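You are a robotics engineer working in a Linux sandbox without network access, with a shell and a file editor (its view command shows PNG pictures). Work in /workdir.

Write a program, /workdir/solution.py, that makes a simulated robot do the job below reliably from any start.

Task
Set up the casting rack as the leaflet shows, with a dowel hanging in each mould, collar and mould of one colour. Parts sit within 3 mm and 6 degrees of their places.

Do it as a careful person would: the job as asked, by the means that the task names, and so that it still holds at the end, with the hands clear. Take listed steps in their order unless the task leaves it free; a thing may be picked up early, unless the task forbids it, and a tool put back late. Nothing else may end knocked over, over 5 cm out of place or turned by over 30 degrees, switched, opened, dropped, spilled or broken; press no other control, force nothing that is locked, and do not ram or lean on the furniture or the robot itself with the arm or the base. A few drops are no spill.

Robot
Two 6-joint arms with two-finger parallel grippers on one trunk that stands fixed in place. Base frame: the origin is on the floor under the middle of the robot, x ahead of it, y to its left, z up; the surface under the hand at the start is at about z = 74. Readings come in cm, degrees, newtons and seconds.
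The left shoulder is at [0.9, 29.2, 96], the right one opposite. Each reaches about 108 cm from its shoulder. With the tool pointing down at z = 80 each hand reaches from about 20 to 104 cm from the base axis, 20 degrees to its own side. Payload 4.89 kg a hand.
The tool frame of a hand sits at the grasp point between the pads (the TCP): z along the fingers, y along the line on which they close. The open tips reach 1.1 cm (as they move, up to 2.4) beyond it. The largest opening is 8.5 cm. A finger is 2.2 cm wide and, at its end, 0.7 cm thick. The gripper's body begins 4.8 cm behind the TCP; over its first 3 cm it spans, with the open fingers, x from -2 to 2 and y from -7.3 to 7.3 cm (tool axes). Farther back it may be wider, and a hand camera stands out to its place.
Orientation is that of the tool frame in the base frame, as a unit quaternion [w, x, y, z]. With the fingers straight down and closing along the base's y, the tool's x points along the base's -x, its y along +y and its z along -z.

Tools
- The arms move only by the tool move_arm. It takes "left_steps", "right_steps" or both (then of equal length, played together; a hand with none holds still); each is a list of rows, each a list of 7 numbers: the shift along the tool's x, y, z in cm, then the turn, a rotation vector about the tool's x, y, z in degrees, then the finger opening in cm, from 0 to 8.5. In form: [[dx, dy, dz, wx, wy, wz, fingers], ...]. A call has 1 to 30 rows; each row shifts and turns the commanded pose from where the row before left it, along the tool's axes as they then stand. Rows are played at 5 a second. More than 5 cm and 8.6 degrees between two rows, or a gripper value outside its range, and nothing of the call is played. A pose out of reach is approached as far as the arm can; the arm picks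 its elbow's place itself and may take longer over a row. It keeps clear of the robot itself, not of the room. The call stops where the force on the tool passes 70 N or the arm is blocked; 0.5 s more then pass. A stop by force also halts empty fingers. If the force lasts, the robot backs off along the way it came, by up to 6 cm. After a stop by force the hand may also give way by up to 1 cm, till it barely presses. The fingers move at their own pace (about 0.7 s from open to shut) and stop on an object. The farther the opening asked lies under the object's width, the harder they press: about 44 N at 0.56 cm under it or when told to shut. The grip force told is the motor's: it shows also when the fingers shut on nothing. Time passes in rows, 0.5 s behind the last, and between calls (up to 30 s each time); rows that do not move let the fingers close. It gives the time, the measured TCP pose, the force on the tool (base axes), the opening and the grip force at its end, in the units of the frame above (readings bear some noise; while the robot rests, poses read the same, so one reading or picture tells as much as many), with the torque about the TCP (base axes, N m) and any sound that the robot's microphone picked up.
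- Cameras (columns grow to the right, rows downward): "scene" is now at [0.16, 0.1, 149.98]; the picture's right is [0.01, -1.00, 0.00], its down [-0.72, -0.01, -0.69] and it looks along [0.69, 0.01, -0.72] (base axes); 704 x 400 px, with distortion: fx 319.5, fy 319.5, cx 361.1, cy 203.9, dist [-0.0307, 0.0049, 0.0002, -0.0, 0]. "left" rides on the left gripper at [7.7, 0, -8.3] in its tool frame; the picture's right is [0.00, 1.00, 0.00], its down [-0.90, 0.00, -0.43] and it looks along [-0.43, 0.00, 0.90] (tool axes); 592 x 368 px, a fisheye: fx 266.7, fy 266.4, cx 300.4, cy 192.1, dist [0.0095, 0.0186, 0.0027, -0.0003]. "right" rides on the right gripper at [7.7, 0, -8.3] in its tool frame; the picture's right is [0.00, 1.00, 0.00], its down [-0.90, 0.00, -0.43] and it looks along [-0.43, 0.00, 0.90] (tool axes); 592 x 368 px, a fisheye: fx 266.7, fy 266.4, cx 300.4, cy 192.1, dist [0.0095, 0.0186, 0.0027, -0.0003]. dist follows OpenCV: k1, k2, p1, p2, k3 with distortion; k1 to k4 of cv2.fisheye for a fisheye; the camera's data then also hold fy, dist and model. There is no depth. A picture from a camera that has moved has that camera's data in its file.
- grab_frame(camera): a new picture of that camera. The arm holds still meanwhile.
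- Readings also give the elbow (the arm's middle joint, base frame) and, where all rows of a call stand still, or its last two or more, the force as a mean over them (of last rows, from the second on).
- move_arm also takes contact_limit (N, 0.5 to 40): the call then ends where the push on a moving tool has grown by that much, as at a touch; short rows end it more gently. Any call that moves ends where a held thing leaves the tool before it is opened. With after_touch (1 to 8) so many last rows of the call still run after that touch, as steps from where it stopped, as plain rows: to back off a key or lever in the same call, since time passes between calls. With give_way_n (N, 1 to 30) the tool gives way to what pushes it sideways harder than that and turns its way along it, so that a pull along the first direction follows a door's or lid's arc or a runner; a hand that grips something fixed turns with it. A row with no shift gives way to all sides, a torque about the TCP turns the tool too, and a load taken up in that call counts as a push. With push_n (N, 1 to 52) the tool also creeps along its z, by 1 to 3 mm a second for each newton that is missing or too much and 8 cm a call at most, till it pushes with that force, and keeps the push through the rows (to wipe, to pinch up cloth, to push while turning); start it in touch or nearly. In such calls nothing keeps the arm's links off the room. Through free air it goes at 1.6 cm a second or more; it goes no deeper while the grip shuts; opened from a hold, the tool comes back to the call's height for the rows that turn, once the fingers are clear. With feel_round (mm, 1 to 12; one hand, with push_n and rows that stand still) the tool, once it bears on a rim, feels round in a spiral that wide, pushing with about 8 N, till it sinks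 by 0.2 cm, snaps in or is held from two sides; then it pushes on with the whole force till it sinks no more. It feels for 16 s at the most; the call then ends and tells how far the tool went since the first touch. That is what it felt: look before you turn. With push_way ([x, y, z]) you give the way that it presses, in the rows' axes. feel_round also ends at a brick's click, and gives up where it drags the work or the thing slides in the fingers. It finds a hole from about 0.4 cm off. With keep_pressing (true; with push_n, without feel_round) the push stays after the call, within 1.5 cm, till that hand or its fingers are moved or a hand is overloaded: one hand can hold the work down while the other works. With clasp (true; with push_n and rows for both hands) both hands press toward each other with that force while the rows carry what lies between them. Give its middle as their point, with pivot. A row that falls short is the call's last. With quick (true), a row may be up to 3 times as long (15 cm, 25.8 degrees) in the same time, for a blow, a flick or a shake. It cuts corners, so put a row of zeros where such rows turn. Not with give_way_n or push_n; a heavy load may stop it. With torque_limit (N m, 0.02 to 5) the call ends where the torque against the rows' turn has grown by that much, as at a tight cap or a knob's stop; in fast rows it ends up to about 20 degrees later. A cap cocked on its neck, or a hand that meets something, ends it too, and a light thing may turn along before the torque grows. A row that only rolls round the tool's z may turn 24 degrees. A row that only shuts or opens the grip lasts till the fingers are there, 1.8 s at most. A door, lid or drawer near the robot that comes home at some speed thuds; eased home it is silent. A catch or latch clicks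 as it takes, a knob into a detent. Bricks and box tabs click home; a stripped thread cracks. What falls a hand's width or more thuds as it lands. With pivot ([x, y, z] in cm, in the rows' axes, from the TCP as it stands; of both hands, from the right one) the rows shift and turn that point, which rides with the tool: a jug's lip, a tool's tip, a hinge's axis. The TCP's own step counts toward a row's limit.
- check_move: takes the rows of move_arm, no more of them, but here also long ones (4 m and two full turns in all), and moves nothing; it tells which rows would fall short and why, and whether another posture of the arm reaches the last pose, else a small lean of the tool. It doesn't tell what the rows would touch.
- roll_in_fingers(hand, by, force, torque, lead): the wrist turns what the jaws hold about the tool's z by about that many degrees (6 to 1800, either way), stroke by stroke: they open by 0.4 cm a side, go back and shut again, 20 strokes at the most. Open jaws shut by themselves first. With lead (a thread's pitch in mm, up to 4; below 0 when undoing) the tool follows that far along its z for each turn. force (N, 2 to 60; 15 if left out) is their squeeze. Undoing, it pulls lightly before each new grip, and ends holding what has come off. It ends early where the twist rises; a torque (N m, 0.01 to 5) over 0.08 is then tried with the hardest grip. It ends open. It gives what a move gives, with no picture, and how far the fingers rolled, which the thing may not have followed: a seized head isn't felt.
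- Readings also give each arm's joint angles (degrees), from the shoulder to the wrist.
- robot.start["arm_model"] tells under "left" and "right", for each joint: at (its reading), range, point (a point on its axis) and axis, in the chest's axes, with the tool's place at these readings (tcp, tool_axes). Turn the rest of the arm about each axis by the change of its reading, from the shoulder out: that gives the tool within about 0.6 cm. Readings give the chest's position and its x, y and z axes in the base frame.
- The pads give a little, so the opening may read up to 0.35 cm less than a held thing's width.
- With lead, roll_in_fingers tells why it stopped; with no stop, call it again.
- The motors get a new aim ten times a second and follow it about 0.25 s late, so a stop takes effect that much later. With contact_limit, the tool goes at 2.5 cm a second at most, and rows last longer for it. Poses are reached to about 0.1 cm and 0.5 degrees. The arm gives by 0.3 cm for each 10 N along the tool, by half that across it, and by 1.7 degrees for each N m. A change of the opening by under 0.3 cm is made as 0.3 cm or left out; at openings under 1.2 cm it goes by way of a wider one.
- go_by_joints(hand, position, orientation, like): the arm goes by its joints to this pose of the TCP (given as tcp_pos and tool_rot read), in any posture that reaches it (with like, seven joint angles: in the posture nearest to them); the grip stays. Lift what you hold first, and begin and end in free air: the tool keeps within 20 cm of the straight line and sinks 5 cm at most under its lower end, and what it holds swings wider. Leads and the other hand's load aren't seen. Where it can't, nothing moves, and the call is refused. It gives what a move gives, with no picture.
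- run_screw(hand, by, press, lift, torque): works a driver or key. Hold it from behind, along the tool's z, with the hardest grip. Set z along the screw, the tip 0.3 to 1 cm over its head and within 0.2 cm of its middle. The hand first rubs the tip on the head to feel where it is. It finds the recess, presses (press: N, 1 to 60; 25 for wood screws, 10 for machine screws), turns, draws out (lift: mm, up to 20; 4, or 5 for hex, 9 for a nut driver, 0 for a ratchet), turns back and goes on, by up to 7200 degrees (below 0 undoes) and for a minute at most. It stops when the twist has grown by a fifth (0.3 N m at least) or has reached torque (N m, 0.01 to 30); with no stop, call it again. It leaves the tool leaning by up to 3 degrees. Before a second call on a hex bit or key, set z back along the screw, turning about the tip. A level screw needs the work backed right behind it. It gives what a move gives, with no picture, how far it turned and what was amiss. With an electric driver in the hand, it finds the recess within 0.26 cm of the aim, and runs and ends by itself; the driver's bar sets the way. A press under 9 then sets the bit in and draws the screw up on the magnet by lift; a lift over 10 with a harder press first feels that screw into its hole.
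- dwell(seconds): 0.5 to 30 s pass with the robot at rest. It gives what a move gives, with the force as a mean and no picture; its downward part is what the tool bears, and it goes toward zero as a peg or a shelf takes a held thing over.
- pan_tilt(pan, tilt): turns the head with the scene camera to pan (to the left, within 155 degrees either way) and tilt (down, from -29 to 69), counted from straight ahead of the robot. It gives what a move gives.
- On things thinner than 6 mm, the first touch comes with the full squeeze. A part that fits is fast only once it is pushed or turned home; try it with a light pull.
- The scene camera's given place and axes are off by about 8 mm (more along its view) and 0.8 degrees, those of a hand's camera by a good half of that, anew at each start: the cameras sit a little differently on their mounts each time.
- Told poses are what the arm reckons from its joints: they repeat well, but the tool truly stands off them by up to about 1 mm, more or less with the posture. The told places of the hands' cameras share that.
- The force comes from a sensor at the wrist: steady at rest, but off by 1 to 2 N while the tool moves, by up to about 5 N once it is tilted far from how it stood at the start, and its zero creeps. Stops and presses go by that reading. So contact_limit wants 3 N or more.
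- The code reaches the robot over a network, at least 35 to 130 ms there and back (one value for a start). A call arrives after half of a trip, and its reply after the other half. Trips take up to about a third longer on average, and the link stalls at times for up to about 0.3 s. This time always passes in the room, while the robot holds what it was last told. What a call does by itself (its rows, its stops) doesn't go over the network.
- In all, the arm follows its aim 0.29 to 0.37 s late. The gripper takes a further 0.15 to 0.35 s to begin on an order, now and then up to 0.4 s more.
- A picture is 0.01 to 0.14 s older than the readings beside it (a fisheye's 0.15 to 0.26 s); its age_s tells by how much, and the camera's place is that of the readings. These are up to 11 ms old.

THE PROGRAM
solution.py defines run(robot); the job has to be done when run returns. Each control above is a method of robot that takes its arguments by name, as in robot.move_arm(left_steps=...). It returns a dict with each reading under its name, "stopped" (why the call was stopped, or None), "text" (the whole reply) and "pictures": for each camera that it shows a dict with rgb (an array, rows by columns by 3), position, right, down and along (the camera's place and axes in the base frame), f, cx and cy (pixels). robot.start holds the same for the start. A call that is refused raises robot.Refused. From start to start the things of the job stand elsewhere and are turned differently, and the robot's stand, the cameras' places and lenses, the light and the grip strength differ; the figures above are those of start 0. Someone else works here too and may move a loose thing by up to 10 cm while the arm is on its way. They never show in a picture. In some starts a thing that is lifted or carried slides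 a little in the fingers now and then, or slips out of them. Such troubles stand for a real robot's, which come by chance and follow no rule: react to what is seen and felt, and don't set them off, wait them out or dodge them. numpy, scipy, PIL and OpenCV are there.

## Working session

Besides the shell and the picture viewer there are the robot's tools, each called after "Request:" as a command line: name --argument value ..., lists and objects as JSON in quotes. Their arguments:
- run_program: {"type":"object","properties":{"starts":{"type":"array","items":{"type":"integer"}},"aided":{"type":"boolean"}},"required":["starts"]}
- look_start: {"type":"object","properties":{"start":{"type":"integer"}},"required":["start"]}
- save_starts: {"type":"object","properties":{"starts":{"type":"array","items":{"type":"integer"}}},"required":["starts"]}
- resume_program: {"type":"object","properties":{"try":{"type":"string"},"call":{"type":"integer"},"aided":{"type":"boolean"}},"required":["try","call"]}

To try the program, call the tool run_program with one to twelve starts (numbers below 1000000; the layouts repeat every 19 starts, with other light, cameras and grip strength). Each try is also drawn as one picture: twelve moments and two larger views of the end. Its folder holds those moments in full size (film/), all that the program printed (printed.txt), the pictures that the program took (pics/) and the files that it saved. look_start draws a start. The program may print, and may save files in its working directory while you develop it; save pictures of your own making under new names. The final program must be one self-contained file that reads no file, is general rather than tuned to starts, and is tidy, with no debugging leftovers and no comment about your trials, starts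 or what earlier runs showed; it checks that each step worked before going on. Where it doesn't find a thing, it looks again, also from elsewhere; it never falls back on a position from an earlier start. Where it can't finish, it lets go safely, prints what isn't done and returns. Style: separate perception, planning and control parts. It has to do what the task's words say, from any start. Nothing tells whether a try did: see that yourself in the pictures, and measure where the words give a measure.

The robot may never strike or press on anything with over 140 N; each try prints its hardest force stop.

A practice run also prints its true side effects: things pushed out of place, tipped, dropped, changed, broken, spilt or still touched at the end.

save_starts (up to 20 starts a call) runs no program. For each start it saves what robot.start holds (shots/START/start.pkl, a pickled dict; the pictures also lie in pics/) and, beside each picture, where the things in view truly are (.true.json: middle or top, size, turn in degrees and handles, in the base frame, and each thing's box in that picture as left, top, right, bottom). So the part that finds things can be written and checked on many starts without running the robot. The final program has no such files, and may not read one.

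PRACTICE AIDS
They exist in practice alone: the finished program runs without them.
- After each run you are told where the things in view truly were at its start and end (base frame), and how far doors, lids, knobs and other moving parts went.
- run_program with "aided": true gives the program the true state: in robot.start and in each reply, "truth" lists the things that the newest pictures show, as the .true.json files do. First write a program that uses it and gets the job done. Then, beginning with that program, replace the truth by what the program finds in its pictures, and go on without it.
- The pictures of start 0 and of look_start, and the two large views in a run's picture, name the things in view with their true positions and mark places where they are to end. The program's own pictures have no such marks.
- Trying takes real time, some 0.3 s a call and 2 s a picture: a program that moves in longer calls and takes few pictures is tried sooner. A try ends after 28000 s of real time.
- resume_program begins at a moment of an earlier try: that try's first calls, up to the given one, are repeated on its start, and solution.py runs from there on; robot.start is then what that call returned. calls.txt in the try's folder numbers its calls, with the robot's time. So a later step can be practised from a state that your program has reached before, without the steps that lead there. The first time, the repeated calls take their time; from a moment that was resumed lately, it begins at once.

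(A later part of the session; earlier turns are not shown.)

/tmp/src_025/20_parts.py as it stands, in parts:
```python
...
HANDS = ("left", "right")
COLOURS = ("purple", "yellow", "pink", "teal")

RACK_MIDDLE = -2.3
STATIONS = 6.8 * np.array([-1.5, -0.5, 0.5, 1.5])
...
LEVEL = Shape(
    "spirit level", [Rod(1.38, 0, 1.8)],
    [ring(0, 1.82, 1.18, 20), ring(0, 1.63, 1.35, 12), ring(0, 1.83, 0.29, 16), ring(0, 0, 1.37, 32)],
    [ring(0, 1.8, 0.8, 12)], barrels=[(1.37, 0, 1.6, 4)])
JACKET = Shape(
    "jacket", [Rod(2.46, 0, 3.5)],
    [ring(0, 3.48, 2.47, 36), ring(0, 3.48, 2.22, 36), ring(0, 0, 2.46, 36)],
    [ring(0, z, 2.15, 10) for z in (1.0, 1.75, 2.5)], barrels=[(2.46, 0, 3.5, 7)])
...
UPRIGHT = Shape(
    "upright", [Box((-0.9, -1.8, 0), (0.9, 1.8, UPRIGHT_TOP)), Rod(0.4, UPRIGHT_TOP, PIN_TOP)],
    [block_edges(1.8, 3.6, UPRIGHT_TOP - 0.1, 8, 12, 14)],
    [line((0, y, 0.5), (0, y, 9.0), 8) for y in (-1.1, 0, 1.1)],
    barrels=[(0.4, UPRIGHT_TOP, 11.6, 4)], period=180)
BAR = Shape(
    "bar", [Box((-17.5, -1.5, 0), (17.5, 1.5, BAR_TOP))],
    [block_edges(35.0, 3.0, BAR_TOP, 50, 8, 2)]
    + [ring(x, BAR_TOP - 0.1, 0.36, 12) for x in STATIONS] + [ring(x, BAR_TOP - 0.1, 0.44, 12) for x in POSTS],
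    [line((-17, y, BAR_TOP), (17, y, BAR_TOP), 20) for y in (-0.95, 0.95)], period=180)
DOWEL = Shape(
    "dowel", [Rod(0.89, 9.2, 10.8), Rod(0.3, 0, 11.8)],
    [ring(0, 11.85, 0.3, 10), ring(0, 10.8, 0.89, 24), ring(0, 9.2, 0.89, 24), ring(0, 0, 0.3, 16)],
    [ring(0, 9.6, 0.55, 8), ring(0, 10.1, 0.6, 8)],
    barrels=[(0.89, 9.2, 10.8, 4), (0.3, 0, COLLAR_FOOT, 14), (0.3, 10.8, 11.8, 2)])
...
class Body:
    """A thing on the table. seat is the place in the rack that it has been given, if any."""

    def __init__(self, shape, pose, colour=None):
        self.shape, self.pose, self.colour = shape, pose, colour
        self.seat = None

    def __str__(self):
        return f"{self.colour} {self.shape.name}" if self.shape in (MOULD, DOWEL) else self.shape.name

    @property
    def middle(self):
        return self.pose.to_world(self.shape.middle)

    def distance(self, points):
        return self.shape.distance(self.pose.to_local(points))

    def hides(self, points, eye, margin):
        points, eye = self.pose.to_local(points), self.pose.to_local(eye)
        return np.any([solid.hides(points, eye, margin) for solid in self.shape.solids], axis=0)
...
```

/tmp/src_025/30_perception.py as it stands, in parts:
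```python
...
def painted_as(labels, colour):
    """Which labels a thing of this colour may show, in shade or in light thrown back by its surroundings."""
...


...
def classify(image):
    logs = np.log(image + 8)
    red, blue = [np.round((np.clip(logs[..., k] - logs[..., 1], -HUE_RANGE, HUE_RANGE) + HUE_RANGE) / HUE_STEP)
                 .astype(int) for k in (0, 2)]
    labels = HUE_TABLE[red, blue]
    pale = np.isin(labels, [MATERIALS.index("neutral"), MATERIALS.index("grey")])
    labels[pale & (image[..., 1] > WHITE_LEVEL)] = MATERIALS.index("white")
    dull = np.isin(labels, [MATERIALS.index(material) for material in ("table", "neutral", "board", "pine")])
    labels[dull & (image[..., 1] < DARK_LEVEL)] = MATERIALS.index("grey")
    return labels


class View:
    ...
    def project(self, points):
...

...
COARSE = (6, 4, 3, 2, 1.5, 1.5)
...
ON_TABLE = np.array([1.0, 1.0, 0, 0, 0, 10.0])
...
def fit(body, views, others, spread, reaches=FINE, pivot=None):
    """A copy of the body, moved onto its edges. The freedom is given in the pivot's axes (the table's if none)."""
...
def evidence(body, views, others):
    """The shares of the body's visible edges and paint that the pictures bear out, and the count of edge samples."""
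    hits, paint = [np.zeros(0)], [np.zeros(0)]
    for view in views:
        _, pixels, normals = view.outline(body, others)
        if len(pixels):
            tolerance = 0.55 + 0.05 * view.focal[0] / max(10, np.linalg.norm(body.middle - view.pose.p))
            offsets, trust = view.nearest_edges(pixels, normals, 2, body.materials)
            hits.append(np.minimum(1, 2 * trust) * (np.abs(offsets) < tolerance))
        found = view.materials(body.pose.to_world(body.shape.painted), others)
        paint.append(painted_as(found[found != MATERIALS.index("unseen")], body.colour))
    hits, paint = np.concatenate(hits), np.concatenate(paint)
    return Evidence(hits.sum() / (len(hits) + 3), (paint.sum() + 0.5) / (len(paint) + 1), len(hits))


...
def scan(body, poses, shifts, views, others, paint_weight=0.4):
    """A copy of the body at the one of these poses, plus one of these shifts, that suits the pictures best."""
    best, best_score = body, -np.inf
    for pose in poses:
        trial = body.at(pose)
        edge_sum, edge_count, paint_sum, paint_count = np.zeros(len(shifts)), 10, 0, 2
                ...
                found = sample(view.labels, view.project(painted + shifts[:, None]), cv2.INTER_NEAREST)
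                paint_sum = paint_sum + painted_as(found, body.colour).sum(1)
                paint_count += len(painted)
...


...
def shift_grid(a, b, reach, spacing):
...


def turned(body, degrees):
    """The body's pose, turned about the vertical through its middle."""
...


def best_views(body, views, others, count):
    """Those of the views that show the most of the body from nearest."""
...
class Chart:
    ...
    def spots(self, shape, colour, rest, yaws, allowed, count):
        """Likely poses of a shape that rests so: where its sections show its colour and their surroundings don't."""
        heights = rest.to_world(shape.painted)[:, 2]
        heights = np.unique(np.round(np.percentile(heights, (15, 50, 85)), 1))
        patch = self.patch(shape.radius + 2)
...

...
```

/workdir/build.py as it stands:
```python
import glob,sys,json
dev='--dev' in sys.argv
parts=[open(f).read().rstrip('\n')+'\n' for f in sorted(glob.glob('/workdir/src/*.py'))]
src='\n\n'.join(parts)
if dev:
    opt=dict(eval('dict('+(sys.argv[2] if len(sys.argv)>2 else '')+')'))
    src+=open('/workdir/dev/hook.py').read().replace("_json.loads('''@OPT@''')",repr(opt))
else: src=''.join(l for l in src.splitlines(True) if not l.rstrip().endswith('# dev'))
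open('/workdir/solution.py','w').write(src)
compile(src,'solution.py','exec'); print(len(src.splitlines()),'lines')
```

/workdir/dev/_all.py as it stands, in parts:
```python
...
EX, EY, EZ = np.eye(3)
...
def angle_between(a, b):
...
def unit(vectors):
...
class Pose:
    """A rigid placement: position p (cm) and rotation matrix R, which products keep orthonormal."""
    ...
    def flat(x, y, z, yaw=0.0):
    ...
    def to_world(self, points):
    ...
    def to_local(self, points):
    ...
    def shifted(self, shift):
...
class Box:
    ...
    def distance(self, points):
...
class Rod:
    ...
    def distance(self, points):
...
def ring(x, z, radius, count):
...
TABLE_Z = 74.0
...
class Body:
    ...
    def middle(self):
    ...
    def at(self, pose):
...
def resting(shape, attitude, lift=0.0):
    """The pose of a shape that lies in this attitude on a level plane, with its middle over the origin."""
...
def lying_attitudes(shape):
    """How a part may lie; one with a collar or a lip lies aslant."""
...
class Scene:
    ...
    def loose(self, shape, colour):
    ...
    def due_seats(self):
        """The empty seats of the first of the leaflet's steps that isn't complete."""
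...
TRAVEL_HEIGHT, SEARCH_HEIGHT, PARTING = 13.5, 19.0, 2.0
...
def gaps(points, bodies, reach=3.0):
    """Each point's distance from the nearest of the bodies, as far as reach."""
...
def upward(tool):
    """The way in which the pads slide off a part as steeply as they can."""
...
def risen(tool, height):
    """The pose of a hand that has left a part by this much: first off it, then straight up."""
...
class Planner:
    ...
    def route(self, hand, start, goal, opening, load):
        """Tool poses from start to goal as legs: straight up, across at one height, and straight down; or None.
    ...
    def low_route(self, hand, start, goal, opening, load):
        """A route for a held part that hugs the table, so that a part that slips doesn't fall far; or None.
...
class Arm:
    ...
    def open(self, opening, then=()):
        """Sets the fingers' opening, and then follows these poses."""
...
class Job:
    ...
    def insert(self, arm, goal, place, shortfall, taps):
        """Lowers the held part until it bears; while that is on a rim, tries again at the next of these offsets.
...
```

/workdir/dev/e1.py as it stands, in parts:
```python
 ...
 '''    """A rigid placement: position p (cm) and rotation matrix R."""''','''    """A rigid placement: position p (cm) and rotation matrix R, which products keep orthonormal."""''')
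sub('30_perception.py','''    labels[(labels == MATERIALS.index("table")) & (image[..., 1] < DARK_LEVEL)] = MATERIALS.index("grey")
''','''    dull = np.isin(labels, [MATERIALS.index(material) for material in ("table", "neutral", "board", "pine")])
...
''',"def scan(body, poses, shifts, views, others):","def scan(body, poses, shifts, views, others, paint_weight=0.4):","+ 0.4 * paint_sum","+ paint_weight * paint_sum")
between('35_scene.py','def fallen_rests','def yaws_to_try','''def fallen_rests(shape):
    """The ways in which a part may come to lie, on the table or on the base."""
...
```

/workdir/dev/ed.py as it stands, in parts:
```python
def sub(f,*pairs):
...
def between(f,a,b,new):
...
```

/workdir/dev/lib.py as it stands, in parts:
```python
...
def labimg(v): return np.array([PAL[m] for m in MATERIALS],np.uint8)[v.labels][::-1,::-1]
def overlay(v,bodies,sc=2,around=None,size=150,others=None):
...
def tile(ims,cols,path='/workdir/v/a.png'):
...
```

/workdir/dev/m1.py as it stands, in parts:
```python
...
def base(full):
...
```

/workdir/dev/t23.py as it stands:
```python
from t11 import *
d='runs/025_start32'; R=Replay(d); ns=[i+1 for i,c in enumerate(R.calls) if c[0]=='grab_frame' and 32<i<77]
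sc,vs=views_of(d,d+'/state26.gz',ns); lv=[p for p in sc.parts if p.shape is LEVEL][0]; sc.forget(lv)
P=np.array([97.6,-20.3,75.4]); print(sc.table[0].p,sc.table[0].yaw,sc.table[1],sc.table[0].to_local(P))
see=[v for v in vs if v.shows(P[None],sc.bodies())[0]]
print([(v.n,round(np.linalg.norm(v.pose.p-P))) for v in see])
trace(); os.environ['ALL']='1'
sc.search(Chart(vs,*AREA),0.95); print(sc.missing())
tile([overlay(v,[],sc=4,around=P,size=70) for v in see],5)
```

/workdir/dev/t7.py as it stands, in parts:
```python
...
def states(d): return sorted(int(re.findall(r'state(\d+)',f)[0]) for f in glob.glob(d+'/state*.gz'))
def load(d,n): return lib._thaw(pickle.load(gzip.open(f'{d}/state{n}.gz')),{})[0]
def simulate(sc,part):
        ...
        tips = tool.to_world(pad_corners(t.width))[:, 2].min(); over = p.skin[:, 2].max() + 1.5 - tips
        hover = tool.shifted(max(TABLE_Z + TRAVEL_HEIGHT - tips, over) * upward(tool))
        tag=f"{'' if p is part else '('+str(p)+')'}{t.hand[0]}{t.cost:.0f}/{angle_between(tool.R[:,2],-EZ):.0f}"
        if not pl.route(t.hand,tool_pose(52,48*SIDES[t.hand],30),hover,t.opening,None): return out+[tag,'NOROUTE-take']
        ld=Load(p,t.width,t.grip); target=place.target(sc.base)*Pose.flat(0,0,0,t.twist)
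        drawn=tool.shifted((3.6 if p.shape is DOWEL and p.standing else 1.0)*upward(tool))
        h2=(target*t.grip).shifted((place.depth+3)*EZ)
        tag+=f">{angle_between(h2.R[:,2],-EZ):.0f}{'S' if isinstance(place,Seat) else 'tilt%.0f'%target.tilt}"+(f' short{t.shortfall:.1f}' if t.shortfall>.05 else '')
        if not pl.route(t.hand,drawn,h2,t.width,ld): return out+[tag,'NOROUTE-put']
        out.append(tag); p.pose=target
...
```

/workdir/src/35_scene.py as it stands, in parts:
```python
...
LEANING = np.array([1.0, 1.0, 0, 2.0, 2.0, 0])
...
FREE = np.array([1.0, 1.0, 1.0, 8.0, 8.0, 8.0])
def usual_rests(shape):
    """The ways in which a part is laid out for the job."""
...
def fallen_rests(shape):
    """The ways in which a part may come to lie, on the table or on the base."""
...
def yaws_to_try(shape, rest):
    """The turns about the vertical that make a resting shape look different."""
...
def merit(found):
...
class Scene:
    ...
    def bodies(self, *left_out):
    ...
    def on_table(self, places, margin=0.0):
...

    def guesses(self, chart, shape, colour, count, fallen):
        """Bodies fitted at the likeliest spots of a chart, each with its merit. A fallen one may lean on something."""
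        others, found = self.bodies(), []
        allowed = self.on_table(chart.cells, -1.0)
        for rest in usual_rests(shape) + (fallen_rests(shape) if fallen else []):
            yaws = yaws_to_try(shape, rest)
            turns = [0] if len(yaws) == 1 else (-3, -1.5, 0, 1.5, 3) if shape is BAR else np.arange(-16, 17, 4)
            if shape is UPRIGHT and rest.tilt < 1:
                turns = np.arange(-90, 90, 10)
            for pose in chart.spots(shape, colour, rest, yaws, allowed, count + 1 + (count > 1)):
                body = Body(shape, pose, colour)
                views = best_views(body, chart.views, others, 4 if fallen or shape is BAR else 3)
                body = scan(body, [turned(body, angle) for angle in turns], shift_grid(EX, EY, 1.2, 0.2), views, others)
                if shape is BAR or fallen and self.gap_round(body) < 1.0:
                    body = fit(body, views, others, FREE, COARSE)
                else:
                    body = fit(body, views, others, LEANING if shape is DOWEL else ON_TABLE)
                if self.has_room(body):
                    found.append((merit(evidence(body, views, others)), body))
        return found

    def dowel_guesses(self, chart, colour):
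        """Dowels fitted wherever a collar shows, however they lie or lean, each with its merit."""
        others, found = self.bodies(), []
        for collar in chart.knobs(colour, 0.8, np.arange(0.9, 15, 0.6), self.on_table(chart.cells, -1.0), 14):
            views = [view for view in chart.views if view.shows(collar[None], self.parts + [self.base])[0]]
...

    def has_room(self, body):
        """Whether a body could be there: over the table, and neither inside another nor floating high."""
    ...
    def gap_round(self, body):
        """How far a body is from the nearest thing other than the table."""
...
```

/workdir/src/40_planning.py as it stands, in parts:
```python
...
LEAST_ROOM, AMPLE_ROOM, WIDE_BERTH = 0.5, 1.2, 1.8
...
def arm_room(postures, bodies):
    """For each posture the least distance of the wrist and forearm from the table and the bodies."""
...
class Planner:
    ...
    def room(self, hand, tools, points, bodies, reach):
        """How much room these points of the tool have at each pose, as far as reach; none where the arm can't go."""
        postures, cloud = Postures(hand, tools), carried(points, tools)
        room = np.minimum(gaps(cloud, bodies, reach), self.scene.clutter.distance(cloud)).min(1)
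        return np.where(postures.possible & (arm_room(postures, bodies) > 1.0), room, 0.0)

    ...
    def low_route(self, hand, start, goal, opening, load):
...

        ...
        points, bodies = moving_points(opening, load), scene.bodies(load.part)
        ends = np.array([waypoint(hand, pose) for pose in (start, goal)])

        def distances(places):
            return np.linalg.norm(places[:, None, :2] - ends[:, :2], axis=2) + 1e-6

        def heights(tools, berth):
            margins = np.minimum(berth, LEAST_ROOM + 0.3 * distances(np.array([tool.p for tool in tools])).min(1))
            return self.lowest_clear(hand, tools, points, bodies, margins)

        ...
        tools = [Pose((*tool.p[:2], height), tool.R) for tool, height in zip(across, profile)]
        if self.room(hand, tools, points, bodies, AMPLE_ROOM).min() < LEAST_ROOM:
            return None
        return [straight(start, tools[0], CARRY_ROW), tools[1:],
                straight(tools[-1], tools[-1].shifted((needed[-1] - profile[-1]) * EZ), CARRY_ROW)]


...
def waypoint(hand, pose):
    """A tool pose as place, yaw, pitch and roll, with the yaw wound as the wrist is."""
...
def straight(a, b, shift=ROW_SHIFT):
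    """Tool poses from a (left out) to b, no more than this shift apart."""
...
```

View /workdir/v/a.png

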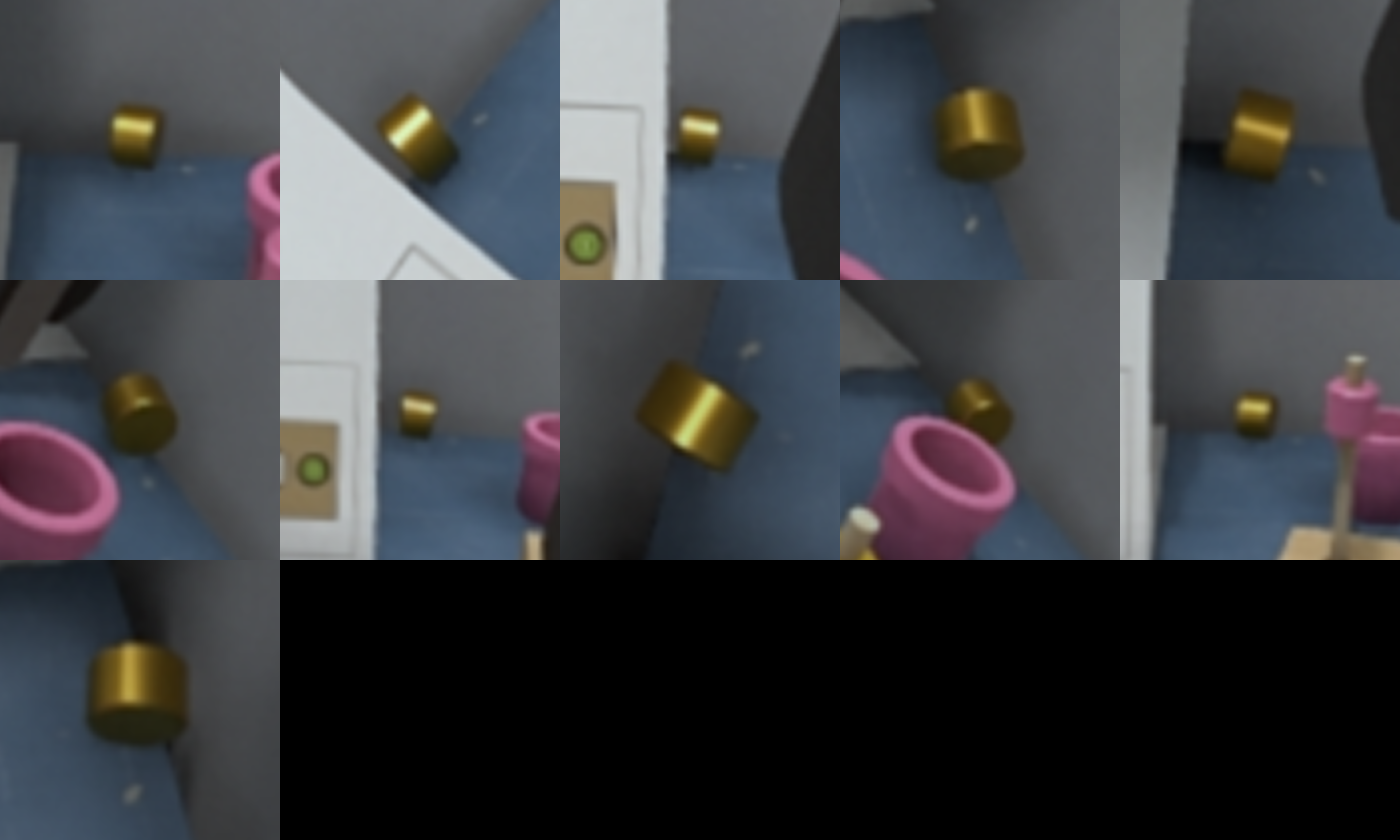

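```bash
cd /workdir; python3 - <<'E'
import sys; sys.path.insert(0,'dev')
from ed import *
sub('20_parts.py','''    @property
    def hidden_below(self):''','''    def colour_from(self, eye):
        """The colour that shows from there: the spirit level is brass but for its face."""
        return BRASS if self.shape is LEVEL and self.pose.to_local(unit(eye - self.middle) + self.pose.p)[2] < 0.2 else self.colour

    @property
    def hidden_below(self):''',
'COLOURS = ("purple", "yellow", "pink", "teal")\n','COLOURS = ("purple", "yellow", "pink", "teal")\nBRASS = "yellow"\n')
sub('20_parts.py','''        return BRASS if self.shape is LEVEL and self.pose.to_local(unit(eye - self.middle) + self.pose.p)[2] < 0.2 else self.colour
''','''        turned_away = self.shape is LEVEL and angle_between(self.pose.R[:, 2], eye - self.middle) > 72
        return BRASS if turned_away else self.colour
''')
sub('30_perception.py','MATERIALS.index("unseen")], body.colour))','MATERIALS.index("unseen")], body.colour_from(view.pose.p)))',
'painted_as(found, body.colour).sum(1)','painted_as(found, trial.colour_from(view.pose.p)).sum(1)',
'heights = rest.to_world(shape.painted)[:, 2]\n','heights = rest.to_world(shape.painted)[:, 2].clip(0.1)\n')
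between('35_scene.py','    def guesses(self','    def dowel_guesses','''    def guesses(self, chart, shape, colour, count, fallen):
        """Bodies fitted at the likeliest spots of a chart, each with its merit. A fallen one may lean on something."""
        others, found = self.bodies(), []
        allowed = self.on_table(chart.cells, -1.0)
        for rest in usual_rests(shape) + (fallen_rests(shape) if fallen else []):
            yaws = yaws_to_try(shape, rest)
            turns = [0] if len(yaws) == 1 else (-3, -1.5, 0, 1.5, 3) if shape is BAR else np.arange(-16, 17, 4)
            if shape is UPRIGHT and rest.tilt < 1:
                turns = np.arange(-90, 90, 10)
            shown = Body(shape, rest, colour).colour_from(100 * EZ)
            ends = (0, 180) if 45 < rest.tilt < 135 and shape not in (JACKET, BAR) else (0,)
            for pose, end in itertools.product(chart.spots(shape, shown, rest, yaws, allowed, count + 1 + (count > 1)), ends):
                body = Body(shape, pose, colour)
                views = best_views(body, chart.views, others, 4 if fallen or shape is BAR else 3)
                poses = [turned(body, end + angle) for angle in turns]
                body = scan(body, poses, shift_grid(EX, EY, 1.2, 0.2), views, others)
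                if shape is BAR or fallen and self.gap_round(body) < 1.0:
                    body = fit(body, views, others, FREE, COARSE)
                else:
                    body = fit(body, views, others, LEANING if shape is DOWEL else ON_TABLE)
                if self.has_room(body):
                    found.append((merit(evidence(body, views, others)), body))
        return found

''')
E
cat >> dev/t23.py <<'E'
ims=[]
for v in see:
    ims.append(overlay(v,sc.parts[-1:],sc=4,around=P,size=70,others=sc.bodies()))
    x,y=v.project(P).astype(int); l=cv2.copyMakeBorder(labimg(v)[::-1,::-1].copy(),35,35,35,35,0)[y:y+70,x:x+70][::-1,::-1]; ims.append(cv2.resize(l,None,fx=4,fy=4,interpolation=0))
tile(ims,6)
E
rm -f v/a.png; python3 dev/t23.py
```

```text
[71.75  6.   74.  ] 0.0 [26.75 46.  ] [ 25.85 -26.3    1.4 ]
[(34, 47), (38, 42), (40, 54), (42, 35), (48, 34), (50, 44), (52, 65), (58, 27), (64, 52), (72, 63), (74, 29)]
   seat_guesses spirit level [ 71.7 -11.7  76.6] 6 [5.20e-01 1.00e-02 2.11e+02] 0.0 True
   seat_guesses spirit level [ 71.5 -11.7  76.8] 8 [6.10e-01 1.00e-02 2.24e+02] 0.0 True
   seat_guesses spirit level [ 71.5 -11.7  76.9] 7 [6.20e-01 1.00e-02 2.23e+02] 0.0 True
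   guesses spirit level [ 97.6 -20.3  75.5] 92 [  0.78   0.28 239.  ] 0.0 True
   guesses spirit level [ 97.6 -20.3  75.4] 89 [7.30e-01 1.70e-01 2.41e+02] 0.0 True
   guesses spirit level [ 98.1 -20.   74.9] 160 [  0.51   0.5  170.  ] 0.76 True
[(<lib.Shape object at 0x7f2851d35bd0>, 'lime', 1)]
```

View /workdir/v/a.png

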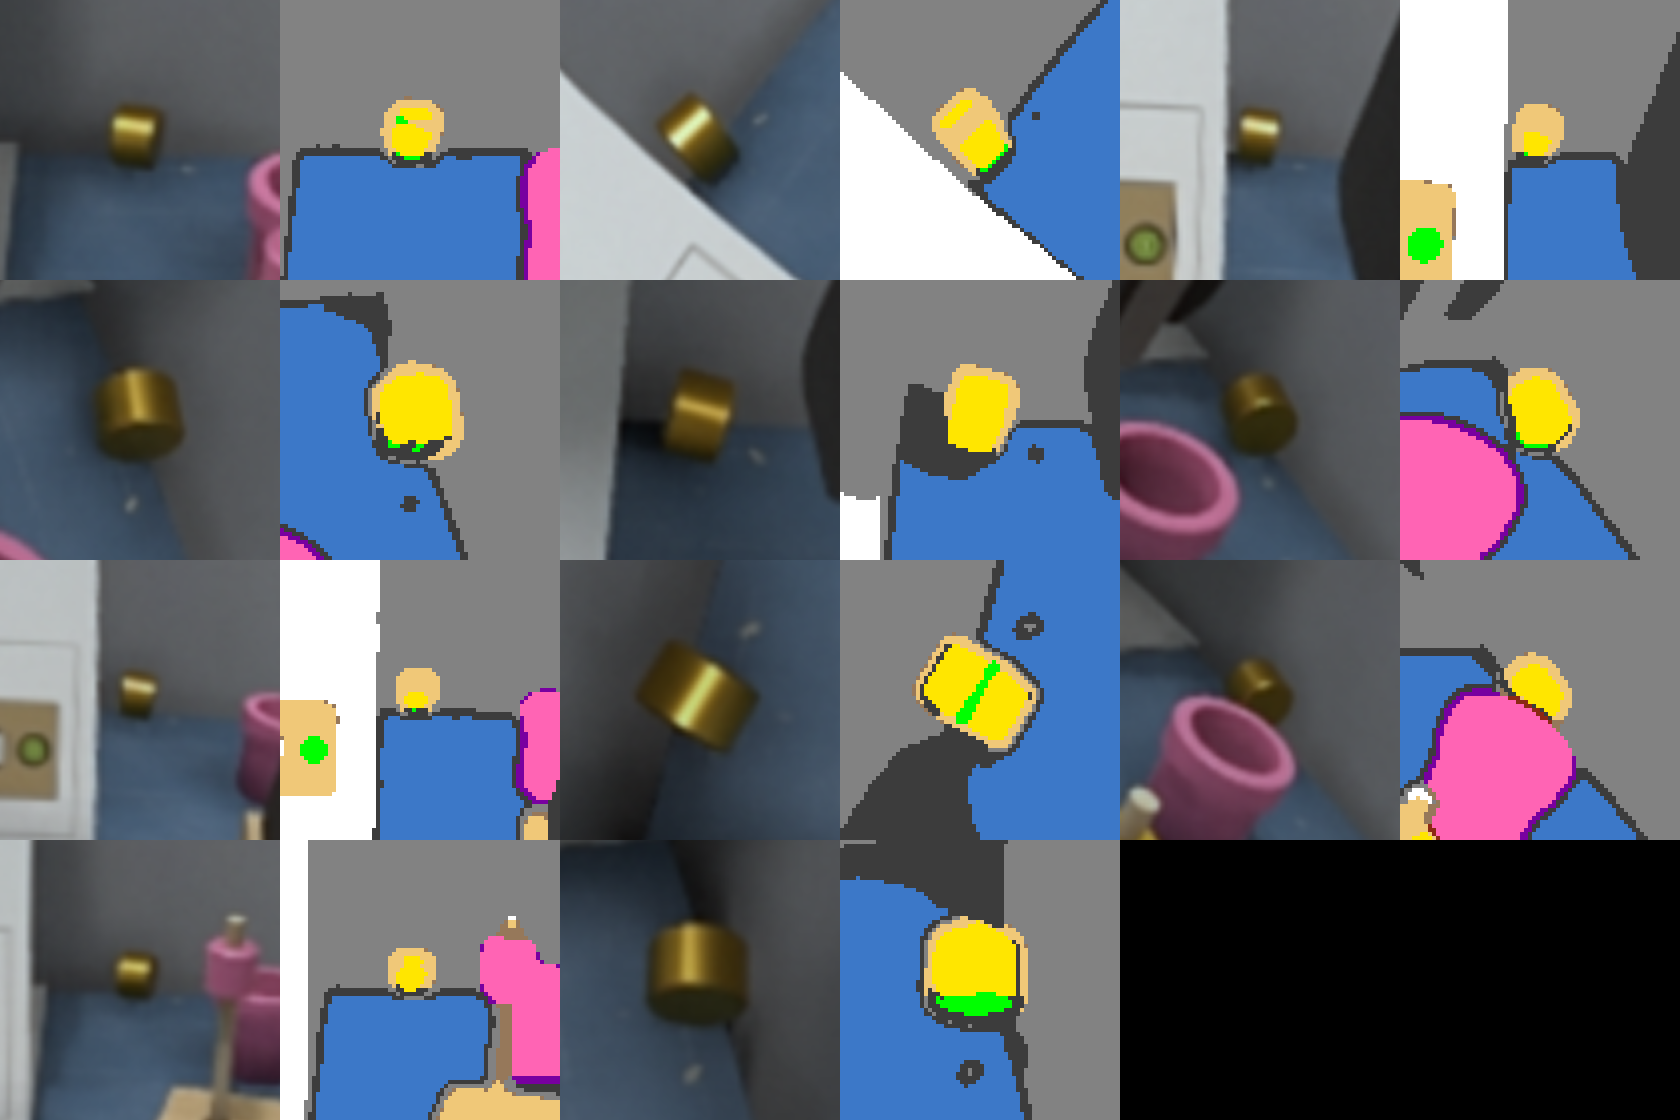

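```bash
cd /workdir; python3 - <<'E'
import sys; sys.path.insert(0,'dev')
from ed import *
sub('20_parts.py','[ring(0, 1.8, 0.8, 12)], barrels','[ring(0, 1.4, 0.55, 12)], barrels','eye - self.middle) > 72','eye - self.middle) > 66')
sub('30_perception.py','("table", "neutral", "board", "pine")','("table", "neutral", "board", "pine", "lime")')
E
python3 dev/t23.py; ls dev; cat dev/r.py
```

```text
[71.75  6.   74.  ] 0.0 [26.75 46.  ] [ 25.85 -26.3    1.4 ]
[(34, 47), (38, 42), (40, 54), (42, 35), (48, 34), (50, 44), (52, 65), (58, 27), (64, 52), (72, 63), (74, 29)]
   seat_guesses spirit level [ 71.7 -11.7  76.6] 6 [5.20e-01 1.00e-02 2.11e+02] 0.0 True
   seat_guesses spirit level [ 71.5 -11.7  76.8] 8 [6.10e-01 1.00e-02 2.24e+02] 0.0 True
   seat_guesses spirit level [ 71.5 -11.7  76.9] 7 [6.20e-01 1.00e-02 2.23e+02] 0.0 True
   guesses spirit level [ 97.6 -20.3  75.5] 92 [  0.78   0.95 224.  ] 1.18 True
   guesses spirit level [ 97.6 -20.3  75.4] 89 [  0.74   0.46 244.  ] 1.08 True
   guesses spirit level [ 98.1 -20.   74.9] 160 [  0.51   0.79 170.  ] 0.9 True
   guesses spirit level [ 56.6 -32.7  77.6] 83 [2.70e-01 1.00e-02 2.12e+02] 0.0 True
   guesses spirit level [ 97.1 -20.6  77.1] 180 [  0.34   0.83 182.  ] 0.0 False
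[0]    merit spirit level 1.18
[]
D1.pkl
D3.pkl
_all.py
ba.py
c1.py
c2.py
cam0.py
e1.py
ed.py
fix.py
h1.py
held.pkl
held_008_start0.pkl
held_a.pkl
hook.py
lib.py
m1.py
m10.py
m11.py
m12.py
m13.py
m14.py
m15.py
m16.py
m17.py
m18.py
m2.py
m3.py
m4.py
m5.py
m6.py
m7.py
m8.py
m9.py
o1.py
p.sh
pics.py
q.sh
r.py
s1.py
s2.py
scene0.pkl
scene1.pkl
scene2.pkl
scene3.pkl
scene4.pkl
scene5.pkl
t1.py
t10.py
t11.py
t12.py
t13.py
t14.py
t15.py
t16.py
t17.py
t18.py
t19.py
t2.py
t20.py
t21.py
t22.py
t23.py
t3.py
t4.py
t5.py
t6.py
t7.py
t8.py
t9.py
z.py
# replay a try up to a call; shows overlays of the evidence() calls made on the listed pictures
from lib import *
import lib
def replay(d,until,show=(),quiet=True):
    R=Replay(d,until); seen={}
    ev0=lib.evidence; V0=lib.View
    class V(V0):
        def __init__(s,*a): V0.__init__(s,*a); s.n=R.n; views[R.n]=s if (R.n in show or not show) else None
    views={}
    lib.View=V
    def evs(body,vs,others):
        e=ev0(body,vs,others)
        if len(vs)==1 and vs[0].n in show: seen.setdefault(vs[0].n,[]).append((body.at(body.pose),[o.at(o.pose) for o in others],e))
        return e
    lib.evidence=evs
    if quiet: lib.log=lambda *a:None
    job=Job(R)
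    try: job.do()
    except (End,GiveUp,Setback) as e: print('end',R.n,repr(e))
    lib.evidence=ev0; lib.View=V0
    return job,views,seen
if __name__=='__main__':
    d=sys.argv[1]; show=[int(x) for x in sys.argv[2:]]
    job,views,seen=replay(d,max(show),show); ims=[]
    for n in show:
        bs={}
        for b,o,e in seen.get(n,[]):
            print(n,b,np.round(e,2),b.pose.p.round(2),round(b.pose.tilt,1)); bs.setdefault((b.shape,b.colour),(b,o))
        v=views[n]; im=overlay(v,[],sc=1.25)
        for b,o in bs.values():
            x=overlay(v,[b],sc=1.25,others=o); m=(x!=overlay(v,[],sc=1.25)).any(-1); im[m]=x[m]
        ims.append(im)
    tile(ims,2)
```

```bash
cd /workdir; python3 - <<'E'
s=open('dev/t7.py').read()
s=s.replace("        if not pl.route(t.hand,drawn,h2,t.width,ld): return out+[tag,'NOROUTE-put']","        if not pl.low_route(t.hand,drawn,h2,t.width,ld):\n            tag+=' FLAT'\n            if not pl.route(t.hand,drawn,h2,t.width,ld): return out+[tag,'NOROUTE-put']")
s=s.replace("drawn=tool.shifted((3.6 if p.shape is DOWEL and p.standing else 1.0)*upward(tool))","drawn=risen(tool,3.6 if p.shape is DOWEL and p.standing else PARTING)").replace("hover = tool.shifted(max(TABLE_Z + TRAVEL_HEIGHT - tips, over) * upward(tool))","hover = risen(tool,max(TABLE_Z + TRAVEL_HEIGHT - tips, over))")
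s=s.replace("{t.hand[0]}{t.cost:.0f}/","{t.hand[0]}{t.cost:.0f}w{t.width}/")
open('dev/t7.py','w').write(s)
E
cat >> dev/t23.py <<'E'
t=time.time(); print(simulate(sc,sc.parts[-1]),time.time()-t)
E
python3 dev/t23.py | tail -1
cat > dev/t24.py <<'E'
# round parts that have rolled till they met something: RUN seed [names]
from t7 import *
d=sys.argv[1]; rng=np.random.default_rng(int(sys.argv[2])); only=sys.argv[3:] or ['level','jacket','mould']
for n in states(d):
  for rep in range(int(os.environ.get('N',2))):
    sc=load(d,n); seat=sc.due_seats()[0]
    if not any(o in seat.shape.name for o in only): continue
    parts=sc.loose(seat.shape,seat.colour); part=parts[0]
    for other in parts[1:]: other.colour='x'
    rest=resting(part.shape,lying_attitudes(part.shape)[0])
    def free(pose): b=part.at(pose); return gaps(b.skin,sc.bodies(part)).min()>0.0 and sc.clutter.distance(b.skin).min()>0 and sc.table[0].to_local(b.skin)[:,0].max()<sc.table[1][0]+.6
    for _ in range(200):
        a=rng.random(); c=a*part.middle+(1-a)*(sc.base.pose*seat.place).p+rng.normal(0,5,3)
        pose=Pose.flat(c[0],c[1],TABLE_Z,rng.random()*360)*rest
        if free(pose) and sc.on_table(pose.p): break
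    way=unit(np.cross(pose.R[:,2],EZ))*rng.choice([-1,1])*.1
    while free(pose.shifted(way)) and sc.on_table(pose.p,-1): pose=pose.shifted(way)
    if not sc.on_table(pose.p,-.5): print(n,part,'FLOOR'); continue
    part.pose=pose; t=time.time(); where=part.middle[:2].round(); near=min(sc.bodies(part),key=lambda b:b.distance(part.skin).min())
    print(n,part,where,near,simulate(sc,part),'%.0fs'%(time.time()-t),flush=True)
E
nproc; (python3 dev/t24.py runs/020_start31 0 > /tmp/a1 & python3 dev/t24.py runs/013_start27 1 >/tmp/a2 & python3 dev/t24.py runs/013_start25 2 >/tmp/a3; wait); cat /tmp/a1 /tmp/a2 /tmp/a3
```

```text
['NONE'] 7.232332944869995
2
26 spirit level [ 55. -28.] yellow mould ['r3w1.8/32>8tilt90', 'r7w2.8/50>40S short0.4'] 25s
26 spirit level [ 56. -11.] bar ['NONE'] 19s
37 jacket [60. 25.] base ['l2w4.95/6>0tilt90', 'l5w4.95/40>50S'] 27s
37 jacket FLOOR
51 jacket FLOOR
51 jacket FLOOR
63 jacket FLOOR
63 jacket [61. 36.] upright ['l5w4.95/50>40S'] 2s
74 jacket FLOOR
74 jacket [56. 18.] bar ['l9w4.95/40>50S'] 2s
84 purple mould [ 52. -47.] next table ['NONE'] 16s
84 purple mould [58. -7.] bar ['l2w4.8/8>5tilt85', 'l4w4.8/45>40S'] 28s
95 yellow mould [ 57. -17.] bar ['r5w4.8/35>50S'] 2s
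95 yellow mould [ 49. -20.] bar ['r3w4.8/5>5tilt85', 'r4w4.8/45>40S'] 26s
105 pink mould [74.  1.] base ['l1w4.8/15>15tilt85', 'r5w4.8/45>40S'] 28s
105 pink mould [ 96. -31.] wall ['r5w4.8/23>5tilt85 FLAT', 'NOROUTE-put'] 20s
117 teal mould [ 69. -20.] base ['r2w4.8/8>5tilt85', 'r5w4.8/35>50S'] 28s
117 teal mould FLOOR
26 spirit level [89. -8.] leaflet ['l6w1.8/46>28tilt90', 'l5w2.8/40>50S short0.3'] 21s
26 spirit level [89. -5.] leaflet ['r2w1.8/16>2tilt90', 'l5w2.8/40>50S short0.3'] 21s
36 jacket [69. 37.] jacket ['NONE'] 17s
36 jacket FLOOR
47 jacket [67. 15.] base ['l8w4.95/41>50S'] 2s
47 jacket [69. 24.] jacket ['l1w3.5/2>2tilt90', 'l5w4.95/40>50S'] 24s
59 jacket FLOOR
59 jacket [82. 23.] upright ['l6w3.5/32>8tilt90', 'l5w4.95/50>40S'] 23s
69 jacket FLOOR
69 jacket [67. 12.] base ['l6w4.95/40>50S'] 2s
80 purple mould [83.  6.] base ['l3w4.8/6>5tilt85', 'l4w4.8/45>40S'] 26s
80 purple mould [72. 23.] base ['l7w4.8/46>40S'] 2s
91 yellow mould [ 68. -17.] base ['r2w4.8/5>5tilt85', 'r5w4.8/35>50S'] 26s
91 yellow mould [ 73. -24.] base ['r2w4.8/8>5tilt85', 'r5w4.8/35>50S'] 26s
101 pink mould FLOOR
101 pink mould FLOOR
111 teal mould [106. -42.] wall ['r9w4.8/30>19tilt85 FLAT', 'NOROUTE-put'] 18s
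111 teal mould [ 93. -24.] leaflet ['NONE'] 15s
26 spirit level [ 65. -16.] bar ['r5w1.8/8>8tilt90', 'l5w2.8/40>50S short0.3'] 26s
26 spirit level [ 65. -16.] bar ['r7w1.8/12>0tilt90', 'l5w2.8/40>50S short0.3'] 25s
36 jacket FLOOR
36 jacket FLOOR
46 jacket [59. 15.] bar ['r8w4.95/40>50S'] 2s
46 jacket [66. 43.] jacket ['l6w3.5/36>18tilt90', 'r5w4.95/40>50S'] 24s
60 jacket [75. 35.] upright ['l12w4.95/40>50S'] 2s
60 jacket [67. 22.] base ['l6w4.95/50>40S'] 2s
71 jacket [82. 17.] base ['l0w4.95/0>0tilt90', 'r6w4.95/40>50S'] 24s
71 jacket [89. 25.] leaflet ['NONE'] 14s
86 purple mould [ 65. -17.] bar ['r1w4.8/5>5tilt85', 'l5w4.8/35>50S'] 27s
86 purple mould [ 74. -26.] pink dowel ['r4w4.8/8>13tilt85', 'l5w4.8/35>50S'] 26s
97 yellow mould [65. -2.] bar ['l3w4.8/13>5tilt85', 'r4w4.8/35>50S'] 28s
97 yellow mould [67. -7.] bar ['r11w4.8/37>50S'] 2s
110 pink mould [ 64. -18.] bar ['r2w4.8/13>5tilt85', 'r4w4.8/45>40S'] 25s
110 pink mould FLOOR
121 teal mould FLOOR
121 teal mould [ 91. -23.] leaflet ['r3w4.8/15>15tilt85', 'r5w4.8/45>40S'] 14s
```

```bash
cd /workdir; python3 - <<'E'
import sys; sys.path.insert(0,'dev')
from ed import *
sub('40_planning.py',"""        ends = np.array([waypoint(hand, pose) for pose in (start, goal)])

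""","""        ends = np.array([waypoint(hand, pose) for pose in (start, goal)])
        least = min(LEAST_ROOM, self.room(hand, [start.shifted(8 * EZ)], points, bodies, AMPLE_ROOM)[0] - 0.1)

""","np.minimum(berth, LEAST_ROOM + 0.3 *","np.minimum(berth, least + 0.3 *",
"AMPLE_ROOM).min() < LEAST_ROOM:\n            return None\n        return [straight(start, tools[0]","AMPLE_ROOM).min() < least:\n            return None\n        return [straight(start, tools[0]",
"arm_room(postures, bodies) > 1.0), room, 0.0)","arm_room(postures, bodies) > 1.0), room, -np.inf)",
"as far as reach; none where the arm can't go","as far as reach, if the arm can go there")
sub('40_planning.py',"least = min(LEAST_ROOM, self.room(hand, [start.shifted(8 * EZ)], points, bodies, AMPLE_ROOM)[0] - 0.1)","least = np.clip(self.room(hand, [start.shifted(8 * EZ)], points, bodies, AMPLE_ROOM)[0] - 0.1, -0.3, LEAST_ROOM)")
E
python3 dev/t24.py runs/020_start31 0 mould > /tmp/a1 &
for r in 013_start25 013_start27 013_start28 020_start29 012_start21 012_start23; do python3 dev/t22.py runs/$r; done > /tmp/a2; wait; cat /tmp/a1; grep -c low /tmp/a2; grep -v " low " /tmp/a2; head -36 /tmp/a2 | cut -c1-170
```

```text
84 purple mould [ 58. -35.] yellow mould ['r2w4.8/15>15tilt85', 'l4w4.8/45>40S'] 17s
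84 purple mould [ 71. -40.] yellow dowel ['r3w4.8/8>5tilt85', 'l4w4.8/45>40S'] 16s
95 yellow mould [78.  9.] leaflet ['r9w4.8/32>9tilt85', 'r4w4.8/45>40S'] 18s
95 yellow mould FLOOR
105 pink mould [ 96. -35.] wall ['NONE'] 9s
105 pink mould [ 78. -20.] leaflet ['l17w4.8/46>28tilt85', 'l4w4.8/45>40S'] 17s
117 teal mould FLOOR
117 teal mould [ 71. -27.] teal dowel ['r5w4.8/35>50S'] 2s
97
== runs/013_start25
== runs/013_start27
== runs/013_start28
== runs/020_start29
== runs/012_start21
230 NONE jacket
== runs/012_start23
== runs/013_start25
26 spirit level right low 23 2 1 4 5 6 6 6 6 6 6 6 3 1 1 1 1 1 2 4 4 4 5 5 max 3.3 1.8 0.0s 1.0s
36 jacket right low 34 2 1 1 1 1 1 1 1 1 1 1 1 1 1 1 1 1 1 1 1 1 1 1 1 1 3 4 4 4 4 4 4 5 5 max 2.4 1.2 0.5s 1.3s
46 jacket left low 42 2 1 2 2 2 1 1 3 3 3 1 1 1 1 1 1 1 4 4 4 4 2 2 1 1 1 1 1 1 1 1 1 2 4 4 4 4 4 4 4 5 5 max 3.4 1.1 0.5s 1.3s
60 jacket left low 32 2 1 1 1 1 4 4 4 4 4 4 2 1 1 1 1 1 1 1 1 1 1 2 4 4 4 4 4 4 4 5 5 max 3.3 0.7 0.4s 1.3s
71 jacket left low 21 2 3 4 5 5 6 6 6 6 6 6 6 6 6 4 4 4 4 4 5 5 max 2.4 1.2 0.3s 1.2s
86 purple mould right low 42 2 1 1 1 1 1 1 1 1 1 1 1 1 3 3 3 3 3 3 3 3 1 1 1 1 1 1 1 1 1 1 1 1 1 1 4 4 6 6 6 8 8 max 3.3 1.0 0.1s 1.5s
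97 yellow mould left low 34 2 1 1 1 1 1 1 1 1 4 4 4 4 4 4 4 4 4 1 1 1 1 1 1 1 4 4 6 6 6 6 6 8 8 max 3.3 0.6 0.0s 1.4s
110 pink mould right low 38 2 1 1 1 1 1 1 1 1 1 1 1 1 1 1 1 1 1 1 4 4 4 4 4 4 4 4 4 1 1 4 4 6 6 6 6 8 8 max 3.3 1.0 0.0s 1.5s
121 teal mould right low 25 2 1 2 3 3 3 3 4 6 6 6 5 5 5 5 5 5 5 6 6 6 6 6 8 8 max 2.5 0.8 0.1s 1.4s
133 upright right low 37 2 1 1 1 1 1 1 1 1 1 1 1 1 1 1 1 1 1 1 1 1 1 1 1 1 1 1 3 4 4 4 4 4 4 4 5 5 max 2.4 1.4 0.4s 1.6s
143 upright left low 14 2 1 1 1 1 1 1 1 1 1 4 4 5 5 max 3.5 3.6 0.1s 1.6s
154 bar left low 14 3 1 1 1 3 6 9 12 12 14 14 14 16 16 max 3.2 1.1 0.0s 3.8s
164 purple dowel right low 51 5 6 6 6 6 6 3 1 1 1 1 1 1 1 1 1 1 1 1 1 1 1 1 1 1 1 1 1 1 1 1 1 1 1 1 1 1 1 1 1 1 1 1 1 2 5 8 11 14 15 15 max 3.3 2.4 0.2s 1.1s
177 yellow dowel right low 44 5 6 6 6 6 6 6 3 1 1 1 1 1 1 1 1 1 1 1 1 1 1 1 1 1 1 1 1 1 1 1 1 1 1 1 1 2 5 8 11 14 14 15 15 max 3.4 0.9 0.1s 1.2s
189 pink dowel right low 36 5 6 6 6 6 5 2 1 1 1 1 1 1 1 1 1 1 1 1 1 1 1 1 1 1 1 1 1 2 5 8 11 14 14 15 15 max 3.2 0.8 0.1s 1.2s
200 teal dowel right low 32 5 6 6 6 6 3 1 1 1 1 1 1 1 1 1 1 1 1 1 1 1 1 1 1 1 4 7 10 13 14 15 15 max 3.3 0.8 0.0s 1.3s
== runs/013_start27
26 spirit level right low 12 2 1 1 1 1 4 4 4 4 4 5 5 max 3.3 1.5 0.1s 1.0s
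36 jacket left low 36 2 1 1 1 1 4 5 5 5 5 5 4 4 4 4 1 1 1 1 4 4 4 4 4 4 4 4 4 4 4 4 4 4 4 5 5 max 3.3 1.0 0.2s 1.2s
47 jacket left low 22 2 1 1 1 1 1 1 1 1 1 2 4 4 4 4 4 4 4 4 4 5 5 max 2.4 0.9 0.1s 1.3s
59 jacket left low 30 2 1 1 1 1 1 1 1 1 1 1 1 1 1 1 1 1 1 1 1 1 2 4 4 4 4 4 4 5 5 max 2.5 1.3 0.1s 1.3s
69 jacket left low 22 2 1 1 1 1 1 1 1 1 1 1 1 1 2 4 4 4 4 4 4 5 5 max 2.2 1.3 0.0s 1.3s
80 purple mould right low 34 2 1 1 1 1 1 1 3 4 4 4 4 4 4 4 4 4 4 4 4 4 4 4 4 4 4 4 4 4 6 6 6 8 8 max 2.5 1.1 0.1s 1.5s
91 yellow mould right low 37 2 1 1 1 1 1 1 1 1 1 1 1 1 1 1 1 2 4 4 4 4 4 4 4 4 4 4 4 4 6 6 6 6 6 6 8 8 max 2.4 1.5 0.0s 1.6s
101 pink mould right low 30 2 1 1 1 1 1 1 1 1 1 1 1 1 1 1 2 4 4 4 4 4 4 4 6 6 6 6 6 8 8 max 2.4 1.2 0.0s 1.5s
111 teal mould right low 39 2 2 5 8 11 14 14 14 14 14 14 14 13 10 7 4 1 1 1 1 1 1 1 1 1 1 1 1 1 1 4 4 4 4 6 6 6 8 8 max 3.4 0.6 0.1s 1.4s
123 upright left low 30 2 1 1 1 1 1 1 1 1 1 1 1 1 1 1 1 1 1 1 1 1 1 1 4 4 7 7 7 7 5 max 3.4 4.0 0.5s 1.4s
135 upright left low 31 2 1 1 1 1 1 1 1 1 3 3 4 4 4 4 4 2 1 1 1 1 1 1 1 1 4 4 4 4 5 5 max 3.2 3.5 0.3s 1.4s
145 bar left low 14 3 4 4 4 4 4 4 4 6 9 12 14 16 16 max 3.4 0.4 0.3s 3.6s
155 purple dowel right low 50 5 6 6 6 6 6 3 1 1 1 1 1 1 1 1 1 1 1 1 1 2 3 3 3 3 3 1 1 1 1 1 1 1 1 1 1 1 3 3 3 3 2 1 4 7 10 13 14 15 15 max 3.3 2.9 0.1s 1.3s
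168 yellow dowel right low 44 5 6 6 6 6 6 3 1 1 1 1 1 1 1 1 1 1 1 1 1 1 1 2 3 3 3 3 2 1 1 1 1 1 1 1 1 1 4 7 10 13 14 15 15 max 3.3 1.0 0.1s 1.3s
180 pink dowel right low 33 5 6 6 6 6 6 3 1 1 1 1 1 1 1 1 1 1 1 1 1 1 1 1 1 1 3 4 7 10 13 14 15 15 max 3.4 0.9 0.1s 1.4s
191 teal dowel right low 28 5 6 6 6 6 6 3 1 1 1 1 1 1 1 1 1 1 1 1 1 3 5 8 11 14 14 15 15 max 3.4 0.7 0.0s 1.4s
== runs/013_start28
26 spirit level right low 14 2 1 1 1 1 1 1 2 4 4 4 4 5 5 max 2.2 0.0 0.0s 1.1s
```

```bash
cd /workdir; python3 build.py --dev ""
```

```text
2409 lines
```

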